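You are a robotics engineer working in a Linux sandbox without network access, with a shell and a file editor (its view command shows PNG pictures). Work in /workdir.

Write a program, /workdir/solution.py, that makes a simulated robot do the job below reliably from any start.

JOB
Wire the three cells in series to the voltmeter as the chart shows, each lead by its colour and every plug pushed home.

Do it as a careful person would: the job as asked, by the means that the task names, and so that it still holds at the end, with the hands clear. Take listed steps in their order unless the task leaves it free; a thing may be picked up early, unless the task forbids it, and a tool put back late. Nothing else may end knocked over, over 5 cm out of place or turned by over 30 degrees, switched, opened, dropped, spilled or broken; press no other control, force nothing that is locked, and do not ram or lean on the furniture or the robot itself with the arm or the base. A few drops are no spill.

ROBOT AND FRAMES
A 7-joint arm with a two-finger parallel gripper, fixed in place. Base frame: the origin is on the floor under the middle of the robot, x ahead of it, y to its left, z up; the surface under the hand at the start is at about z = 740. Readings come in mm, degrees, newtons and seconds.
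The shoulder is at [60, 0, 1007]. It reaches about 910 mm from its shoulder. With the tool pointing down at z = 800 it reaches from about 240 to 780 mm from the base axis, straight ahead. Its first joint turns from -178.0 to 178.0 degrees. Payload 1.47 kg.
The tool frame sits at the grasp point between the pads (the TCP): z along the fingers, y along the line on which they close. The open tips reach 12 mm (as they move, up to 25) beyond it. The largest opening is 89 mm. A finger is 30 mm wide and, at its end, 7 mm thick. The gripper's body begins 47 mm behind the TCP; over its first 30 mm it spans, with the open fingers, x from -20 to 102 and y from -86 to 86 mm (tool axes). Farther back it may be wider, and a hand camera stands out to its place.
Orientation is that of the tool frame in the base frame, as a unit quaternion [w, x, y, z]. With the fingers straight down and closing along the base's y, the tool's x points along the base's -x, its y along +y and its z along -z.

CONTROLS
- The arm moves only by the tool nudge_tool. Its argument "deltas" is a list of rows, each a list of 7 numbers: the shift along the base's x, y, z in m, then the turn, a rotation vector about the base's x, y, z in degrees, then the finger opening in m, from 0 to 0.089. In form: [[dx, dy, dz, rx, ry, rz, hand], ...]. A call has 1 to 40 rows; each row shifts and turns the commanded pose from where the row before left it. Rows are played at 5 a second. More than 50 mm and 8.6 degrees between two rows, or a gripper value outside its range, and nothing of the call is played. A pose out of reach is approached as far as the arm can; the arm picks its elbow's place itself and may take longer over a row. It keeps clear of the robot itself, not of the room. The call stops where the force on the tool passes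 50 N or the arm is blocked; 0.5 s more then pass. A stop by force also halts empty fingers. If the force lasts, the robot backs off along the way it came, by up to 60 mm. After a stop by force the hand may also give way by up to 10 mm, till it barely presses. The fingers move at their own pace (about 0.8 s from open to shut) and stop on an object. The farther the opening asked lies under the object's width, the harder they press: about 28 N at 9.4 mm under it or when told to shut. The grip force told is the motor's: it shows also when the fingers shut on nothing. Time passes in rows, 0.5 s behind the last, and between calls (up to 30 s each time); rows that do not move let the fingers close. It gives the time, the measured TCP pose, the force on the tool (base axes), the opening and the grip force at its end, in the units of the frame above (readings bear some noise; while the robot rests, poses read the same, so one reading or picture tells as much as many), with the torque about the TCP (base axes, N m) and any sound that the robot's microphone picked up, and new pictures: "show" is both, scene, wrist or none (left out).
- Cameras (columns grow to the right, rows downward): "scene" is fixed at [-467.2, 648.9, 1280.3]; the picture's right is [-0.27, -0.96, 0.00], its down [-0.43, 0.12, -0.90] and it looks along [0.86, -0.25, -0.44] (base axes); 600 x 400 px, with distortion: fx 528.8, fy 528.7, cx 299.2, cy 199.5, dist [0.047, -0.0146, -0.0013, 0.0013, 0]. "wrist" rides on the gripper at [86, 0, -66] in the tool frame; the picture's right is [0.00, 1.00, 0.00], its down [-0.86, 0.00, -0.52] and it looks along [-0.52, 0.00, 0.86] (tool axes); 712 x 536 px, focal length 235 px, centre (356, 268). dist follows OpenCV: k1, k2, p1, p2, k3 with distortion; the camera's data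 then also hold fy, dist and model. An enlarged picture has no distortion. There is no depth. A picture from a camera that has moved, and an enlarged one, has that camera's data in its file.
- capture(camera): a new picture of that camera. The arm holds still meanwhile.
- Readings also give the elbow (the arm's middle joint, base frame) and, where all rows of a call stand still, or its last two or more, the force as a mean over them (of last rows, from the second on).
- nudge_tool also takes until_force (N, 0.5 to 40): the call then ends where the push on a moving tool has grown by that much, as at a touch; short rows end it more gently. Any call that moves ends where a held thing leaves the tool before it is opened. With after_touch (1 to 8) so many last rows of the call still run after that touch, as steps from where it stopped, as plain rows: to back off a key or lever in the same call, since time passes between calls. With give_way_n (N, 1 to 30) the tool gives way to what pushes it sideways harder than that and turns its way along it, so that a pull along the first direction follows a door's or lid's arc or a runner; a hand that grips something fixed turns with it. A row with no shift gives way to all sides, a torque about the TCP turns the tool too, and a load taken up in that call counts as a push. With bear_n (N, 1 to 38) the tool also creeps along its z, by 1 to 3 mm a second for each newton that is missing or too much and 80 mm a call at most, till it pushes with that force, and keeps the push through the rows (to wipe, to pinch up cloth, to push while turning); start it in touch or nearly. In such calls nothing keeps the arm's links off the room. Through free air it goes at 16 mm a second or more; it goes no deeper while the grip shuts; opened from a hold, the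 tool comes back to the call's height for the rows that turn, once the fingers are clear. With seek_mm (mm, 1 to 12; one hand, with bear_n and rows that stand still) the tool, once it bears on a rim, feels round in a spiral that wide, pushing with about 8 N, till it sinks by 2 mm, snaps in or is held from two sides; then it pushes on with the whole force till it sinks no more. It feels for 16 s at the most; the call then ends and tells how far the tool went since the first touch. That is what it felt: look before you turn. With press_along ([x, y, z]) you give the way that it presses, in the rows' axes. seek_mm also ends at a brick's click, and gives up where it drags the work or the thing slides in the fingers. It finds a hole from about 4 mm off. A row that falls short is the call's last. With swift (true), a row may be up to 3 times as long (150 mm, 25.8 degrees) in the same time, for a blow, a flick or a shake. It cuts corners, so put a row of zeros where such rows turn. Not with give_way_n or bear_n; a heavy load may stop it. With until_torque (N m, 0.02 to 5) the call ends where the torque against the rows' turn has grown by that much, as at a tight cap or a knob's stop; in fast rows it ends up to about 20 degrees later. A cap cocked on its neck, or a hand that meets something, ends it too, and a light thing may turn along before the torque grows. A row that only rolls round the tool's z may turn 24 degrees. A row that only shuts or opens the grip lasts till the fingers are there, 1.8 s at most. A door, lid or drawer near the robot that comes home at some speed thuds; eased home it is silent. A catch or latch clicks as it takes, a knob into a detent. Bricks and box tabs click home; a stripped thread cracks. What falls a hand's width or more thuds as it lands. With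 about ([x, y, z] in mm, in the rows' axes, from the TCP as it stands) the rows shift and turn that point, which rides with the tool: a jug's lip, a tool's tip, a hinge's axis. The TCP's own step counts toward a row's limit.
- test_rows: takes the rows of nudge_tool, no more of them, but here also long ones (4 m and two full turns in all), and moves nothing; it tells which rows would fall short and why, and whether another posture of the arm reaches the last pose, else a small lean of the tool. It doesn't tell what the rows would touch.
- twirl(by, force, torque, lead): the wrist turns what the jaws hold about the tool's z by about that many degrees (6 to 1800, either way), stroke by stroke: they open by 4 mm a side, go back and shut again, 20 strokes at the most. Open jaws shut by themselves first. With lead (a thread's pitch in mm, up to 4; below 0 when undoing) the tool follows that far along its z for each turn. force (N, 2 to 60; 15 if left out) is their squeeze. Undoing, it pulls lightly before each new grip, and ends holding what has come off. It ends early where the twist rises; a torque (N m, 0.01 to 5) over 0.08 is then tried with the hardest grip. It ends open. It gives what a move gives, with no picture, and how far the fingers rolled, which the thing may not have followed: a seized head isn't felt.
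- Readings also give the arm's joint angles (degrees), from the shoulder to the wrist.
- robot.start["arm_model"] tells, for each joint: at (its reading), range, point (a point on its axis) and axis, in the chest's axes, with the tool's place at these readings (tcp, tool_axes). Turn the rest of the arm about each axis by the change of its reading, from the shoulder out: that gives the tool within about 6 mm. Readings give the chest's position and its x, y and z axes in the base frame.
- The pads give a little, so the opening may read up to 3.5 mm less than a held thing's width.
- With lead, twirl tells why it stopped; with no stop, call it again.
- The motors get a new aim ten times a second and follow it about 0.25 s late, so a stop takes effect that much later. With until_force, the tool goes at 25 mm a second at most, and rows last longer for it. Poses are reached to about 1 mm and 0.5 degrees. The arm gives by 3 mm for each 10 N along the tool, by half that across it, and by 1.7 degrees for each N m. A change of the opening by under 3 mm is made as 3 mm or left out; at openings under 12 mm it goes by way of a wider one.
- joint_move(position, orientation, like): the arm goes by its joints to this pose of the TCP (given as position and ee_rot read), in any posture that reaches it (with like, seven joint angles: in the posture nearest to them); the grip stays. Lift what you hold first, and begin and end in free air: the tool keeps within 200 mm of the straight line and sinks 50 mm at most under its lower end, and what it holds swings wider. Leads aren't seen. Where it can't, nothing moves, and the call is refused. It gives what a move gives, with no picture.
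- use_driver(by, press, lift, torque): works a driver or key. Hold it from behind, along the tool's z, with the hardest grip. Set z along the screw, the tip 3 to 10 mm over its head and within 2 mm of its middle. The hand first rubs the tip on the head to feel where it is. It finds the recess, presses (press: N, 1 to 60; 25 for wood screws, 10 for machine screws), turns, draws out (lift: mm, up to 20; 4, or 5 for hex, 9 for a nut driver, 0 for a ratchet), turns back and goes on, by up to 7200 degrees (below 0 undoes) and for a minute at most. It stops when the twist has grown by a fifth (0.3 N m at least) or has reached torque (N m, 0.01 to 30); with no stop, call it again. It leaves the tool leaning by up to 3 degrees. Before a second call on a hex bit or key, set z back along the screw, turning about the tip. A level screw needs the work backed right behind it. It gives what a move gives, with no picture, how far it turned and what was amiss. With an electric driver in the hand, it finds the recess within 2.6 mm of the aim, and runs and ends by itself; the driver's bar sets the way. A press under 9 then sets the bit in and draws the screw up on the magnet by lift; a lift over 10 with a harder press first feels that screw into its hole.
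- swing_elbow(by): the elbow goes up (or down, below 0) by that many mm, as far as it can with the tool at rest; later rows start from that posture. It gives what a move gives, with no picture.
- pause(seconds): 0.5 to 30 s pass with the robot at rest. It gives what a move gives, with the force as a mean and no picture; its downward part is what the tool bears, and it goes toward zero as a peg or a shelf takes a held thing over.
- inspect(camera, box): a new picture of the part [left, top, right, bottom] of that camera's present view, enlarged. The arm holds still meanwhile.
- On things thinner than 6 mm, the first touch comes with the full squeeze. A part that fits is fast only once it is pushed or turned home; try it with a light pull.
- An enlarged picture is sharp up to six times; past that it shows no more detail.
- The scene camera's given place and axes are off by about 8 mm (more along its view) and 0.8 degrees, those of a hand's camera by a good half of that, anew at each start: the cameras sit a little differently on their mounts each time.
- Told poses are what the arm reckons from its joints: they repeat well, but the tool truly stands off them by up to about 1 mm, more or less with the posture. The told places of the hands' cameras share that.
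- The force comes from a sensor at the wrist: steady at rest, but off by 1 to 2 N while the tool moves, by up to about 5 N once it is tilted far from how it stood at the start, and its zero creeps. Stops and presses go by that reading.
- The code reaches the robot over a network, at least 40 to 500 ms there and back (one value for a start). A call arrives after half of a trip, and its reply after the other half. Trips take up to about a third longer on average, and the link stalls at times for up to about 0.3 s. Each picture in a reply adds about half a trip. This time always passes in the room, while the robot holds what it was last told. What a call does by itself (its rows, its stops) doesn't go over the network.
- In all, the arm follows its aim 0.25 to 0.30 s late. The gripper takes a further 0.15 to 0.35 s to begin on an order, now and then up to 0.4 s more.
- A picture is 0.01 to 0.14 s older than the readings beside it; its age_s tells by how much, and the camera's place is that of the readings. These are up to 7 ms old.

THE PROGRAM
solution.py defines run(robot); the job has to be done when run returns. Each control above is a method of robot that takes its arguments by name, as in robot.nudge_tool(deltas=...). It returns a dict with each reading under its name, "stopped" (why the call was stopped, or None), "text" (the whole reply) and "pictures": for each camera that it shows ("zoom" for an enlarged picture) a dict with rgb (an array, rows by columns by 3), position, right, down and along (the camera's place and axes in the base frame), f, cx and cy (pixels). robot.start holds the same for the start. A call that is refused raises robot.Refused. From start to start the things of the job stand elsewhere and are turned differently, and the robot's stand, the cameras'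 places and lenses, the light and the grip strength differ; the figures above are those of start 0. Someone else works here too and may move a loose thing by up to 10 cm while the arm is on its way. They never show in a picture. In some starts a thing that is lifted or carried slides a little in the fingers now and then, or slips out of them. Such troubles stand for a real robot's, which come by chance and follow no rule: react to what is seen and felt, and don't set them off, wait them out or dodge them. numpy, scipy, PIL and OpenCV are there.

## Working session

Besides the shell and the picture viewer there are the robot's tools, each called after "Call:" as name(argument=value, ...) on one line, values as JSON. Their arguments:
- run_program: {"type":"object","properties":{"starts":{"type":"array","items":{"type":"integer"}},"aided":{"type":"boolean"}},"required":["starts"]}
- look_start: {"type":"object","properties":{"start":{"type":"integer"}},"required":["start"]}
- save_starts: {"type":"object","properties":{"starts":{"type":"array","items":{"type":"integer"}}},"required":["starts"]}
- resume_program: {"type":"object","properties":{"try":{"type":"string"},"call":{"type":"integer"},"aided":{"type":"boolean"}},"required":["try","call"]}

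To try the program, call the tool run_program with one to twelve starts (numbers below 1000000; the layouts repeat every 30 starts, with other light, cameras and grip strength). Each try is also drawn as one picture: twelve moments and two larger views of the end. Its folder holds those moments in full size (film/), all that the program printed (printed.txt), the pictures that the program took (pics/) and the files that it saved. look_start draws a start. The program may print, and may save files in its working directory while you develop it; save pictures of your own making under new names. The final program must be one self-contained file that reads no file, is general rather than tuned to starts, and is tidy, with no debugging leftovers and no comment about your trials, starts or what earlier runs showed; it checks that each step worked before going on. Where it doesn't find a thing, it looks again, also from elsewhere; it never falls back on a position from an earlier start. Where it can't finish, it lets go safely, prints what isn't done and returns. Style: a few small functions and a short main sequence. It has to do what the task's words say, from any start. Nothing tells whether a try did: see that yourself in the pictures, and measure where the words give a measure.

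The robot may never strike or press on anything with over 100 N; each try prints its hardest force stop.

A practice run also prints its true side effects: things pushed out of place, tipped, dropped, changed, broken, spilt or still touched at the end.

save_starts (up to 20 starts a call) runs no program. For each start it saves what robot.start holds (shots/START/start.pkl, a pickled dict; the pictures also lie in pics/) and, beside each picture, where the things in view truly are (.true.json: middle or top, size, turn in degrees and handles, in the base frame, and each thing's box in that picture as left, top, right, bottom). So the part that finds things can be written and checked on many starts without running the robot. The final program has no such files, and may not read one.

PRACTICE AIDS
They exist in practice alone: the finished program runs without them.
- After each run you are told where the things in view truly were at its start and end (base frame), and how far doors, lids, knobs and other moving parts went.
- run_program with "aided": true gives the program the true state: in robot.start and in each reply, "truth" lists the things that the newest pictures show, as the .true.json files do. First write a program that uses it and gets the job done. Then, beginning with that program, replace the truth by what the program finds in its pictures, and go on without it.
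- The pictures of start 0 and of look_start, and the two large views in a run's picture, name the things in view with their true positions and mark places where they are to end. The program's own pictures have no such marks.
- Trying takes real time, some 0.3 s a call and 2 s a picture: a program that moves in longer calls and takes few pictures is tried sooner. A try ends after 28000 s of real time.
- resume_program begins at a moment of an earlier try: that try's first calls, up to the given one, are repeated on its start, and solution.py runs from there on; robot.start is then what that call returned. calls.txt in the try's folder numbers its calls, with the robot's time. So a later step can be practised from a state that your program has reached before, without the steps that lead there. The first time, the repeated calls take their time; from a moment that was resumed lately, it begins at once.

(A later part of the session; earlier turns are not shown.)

View /workdir/v/b.png

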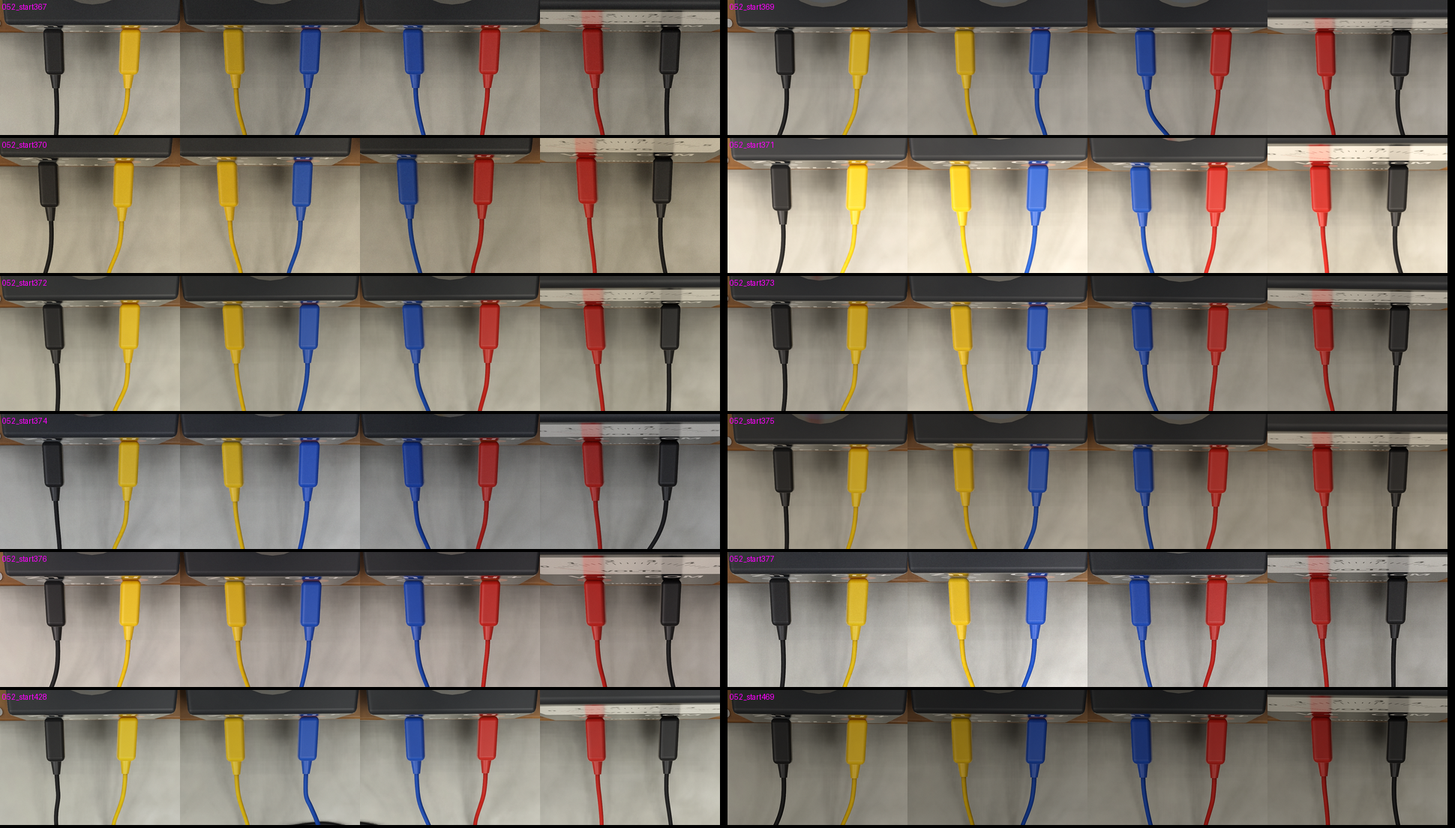

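View /workdir/runs/052_start428/film.png

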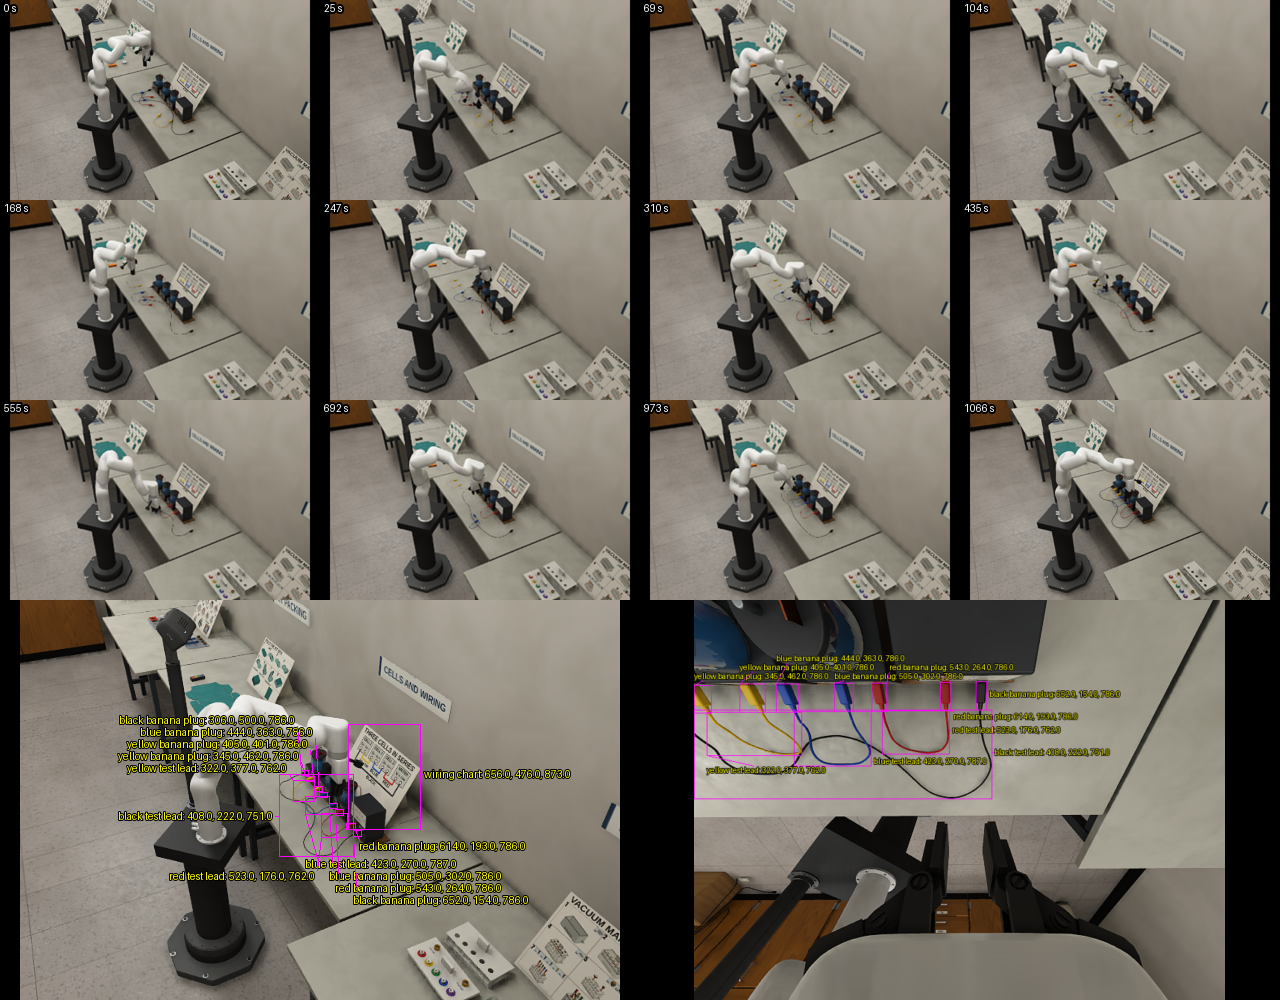

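```bash
cd /workdir && cmp solution.py old/final_051.py && echo same; grep -nE "^(import|from) " solution.py; grep -ncE "open\(|pickle|truth|#DEV|dev\(" solution.py; cat runs/05[12]_*/printed.txt | sort | uniq -c; tail -16 solution.py
```

```text
same
2:from collections import namedtuple
3:from itertools import product
5:import cv2
6:import numpy as np
7:from scipy.ndimage import gaussian_filter1d
8:from scipy.optimize import least_squares, minimize
9:from scipy.spatial.transform import Rotation
10:from scipy.stats import siegelslopes
0
     24 All eight plugs are home.
        seated = {name for name in SOCKETS if name in seated | set(gaps)
                  and (name not in amiss or mend(arm, board, name, gaps.get(name, 0)))}


def run(robot):
    arm = Arm(robot)
    try:
        board = find_board(arm)
        if board is None:
            print("Not done: the cells and the meter weren't found, so no lead is plugged in.")
            return
        amiss = wire(arm, board)
        print("Not done: no plug is home in " + ", ".join(amiss) + "." if amiss else "All eight plugs are home.")
    except robot.Refused as refusal:
        print("Not done: the wiring broke off unchecked, as a move was refused:", refusal)
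        let_go(arm)
```

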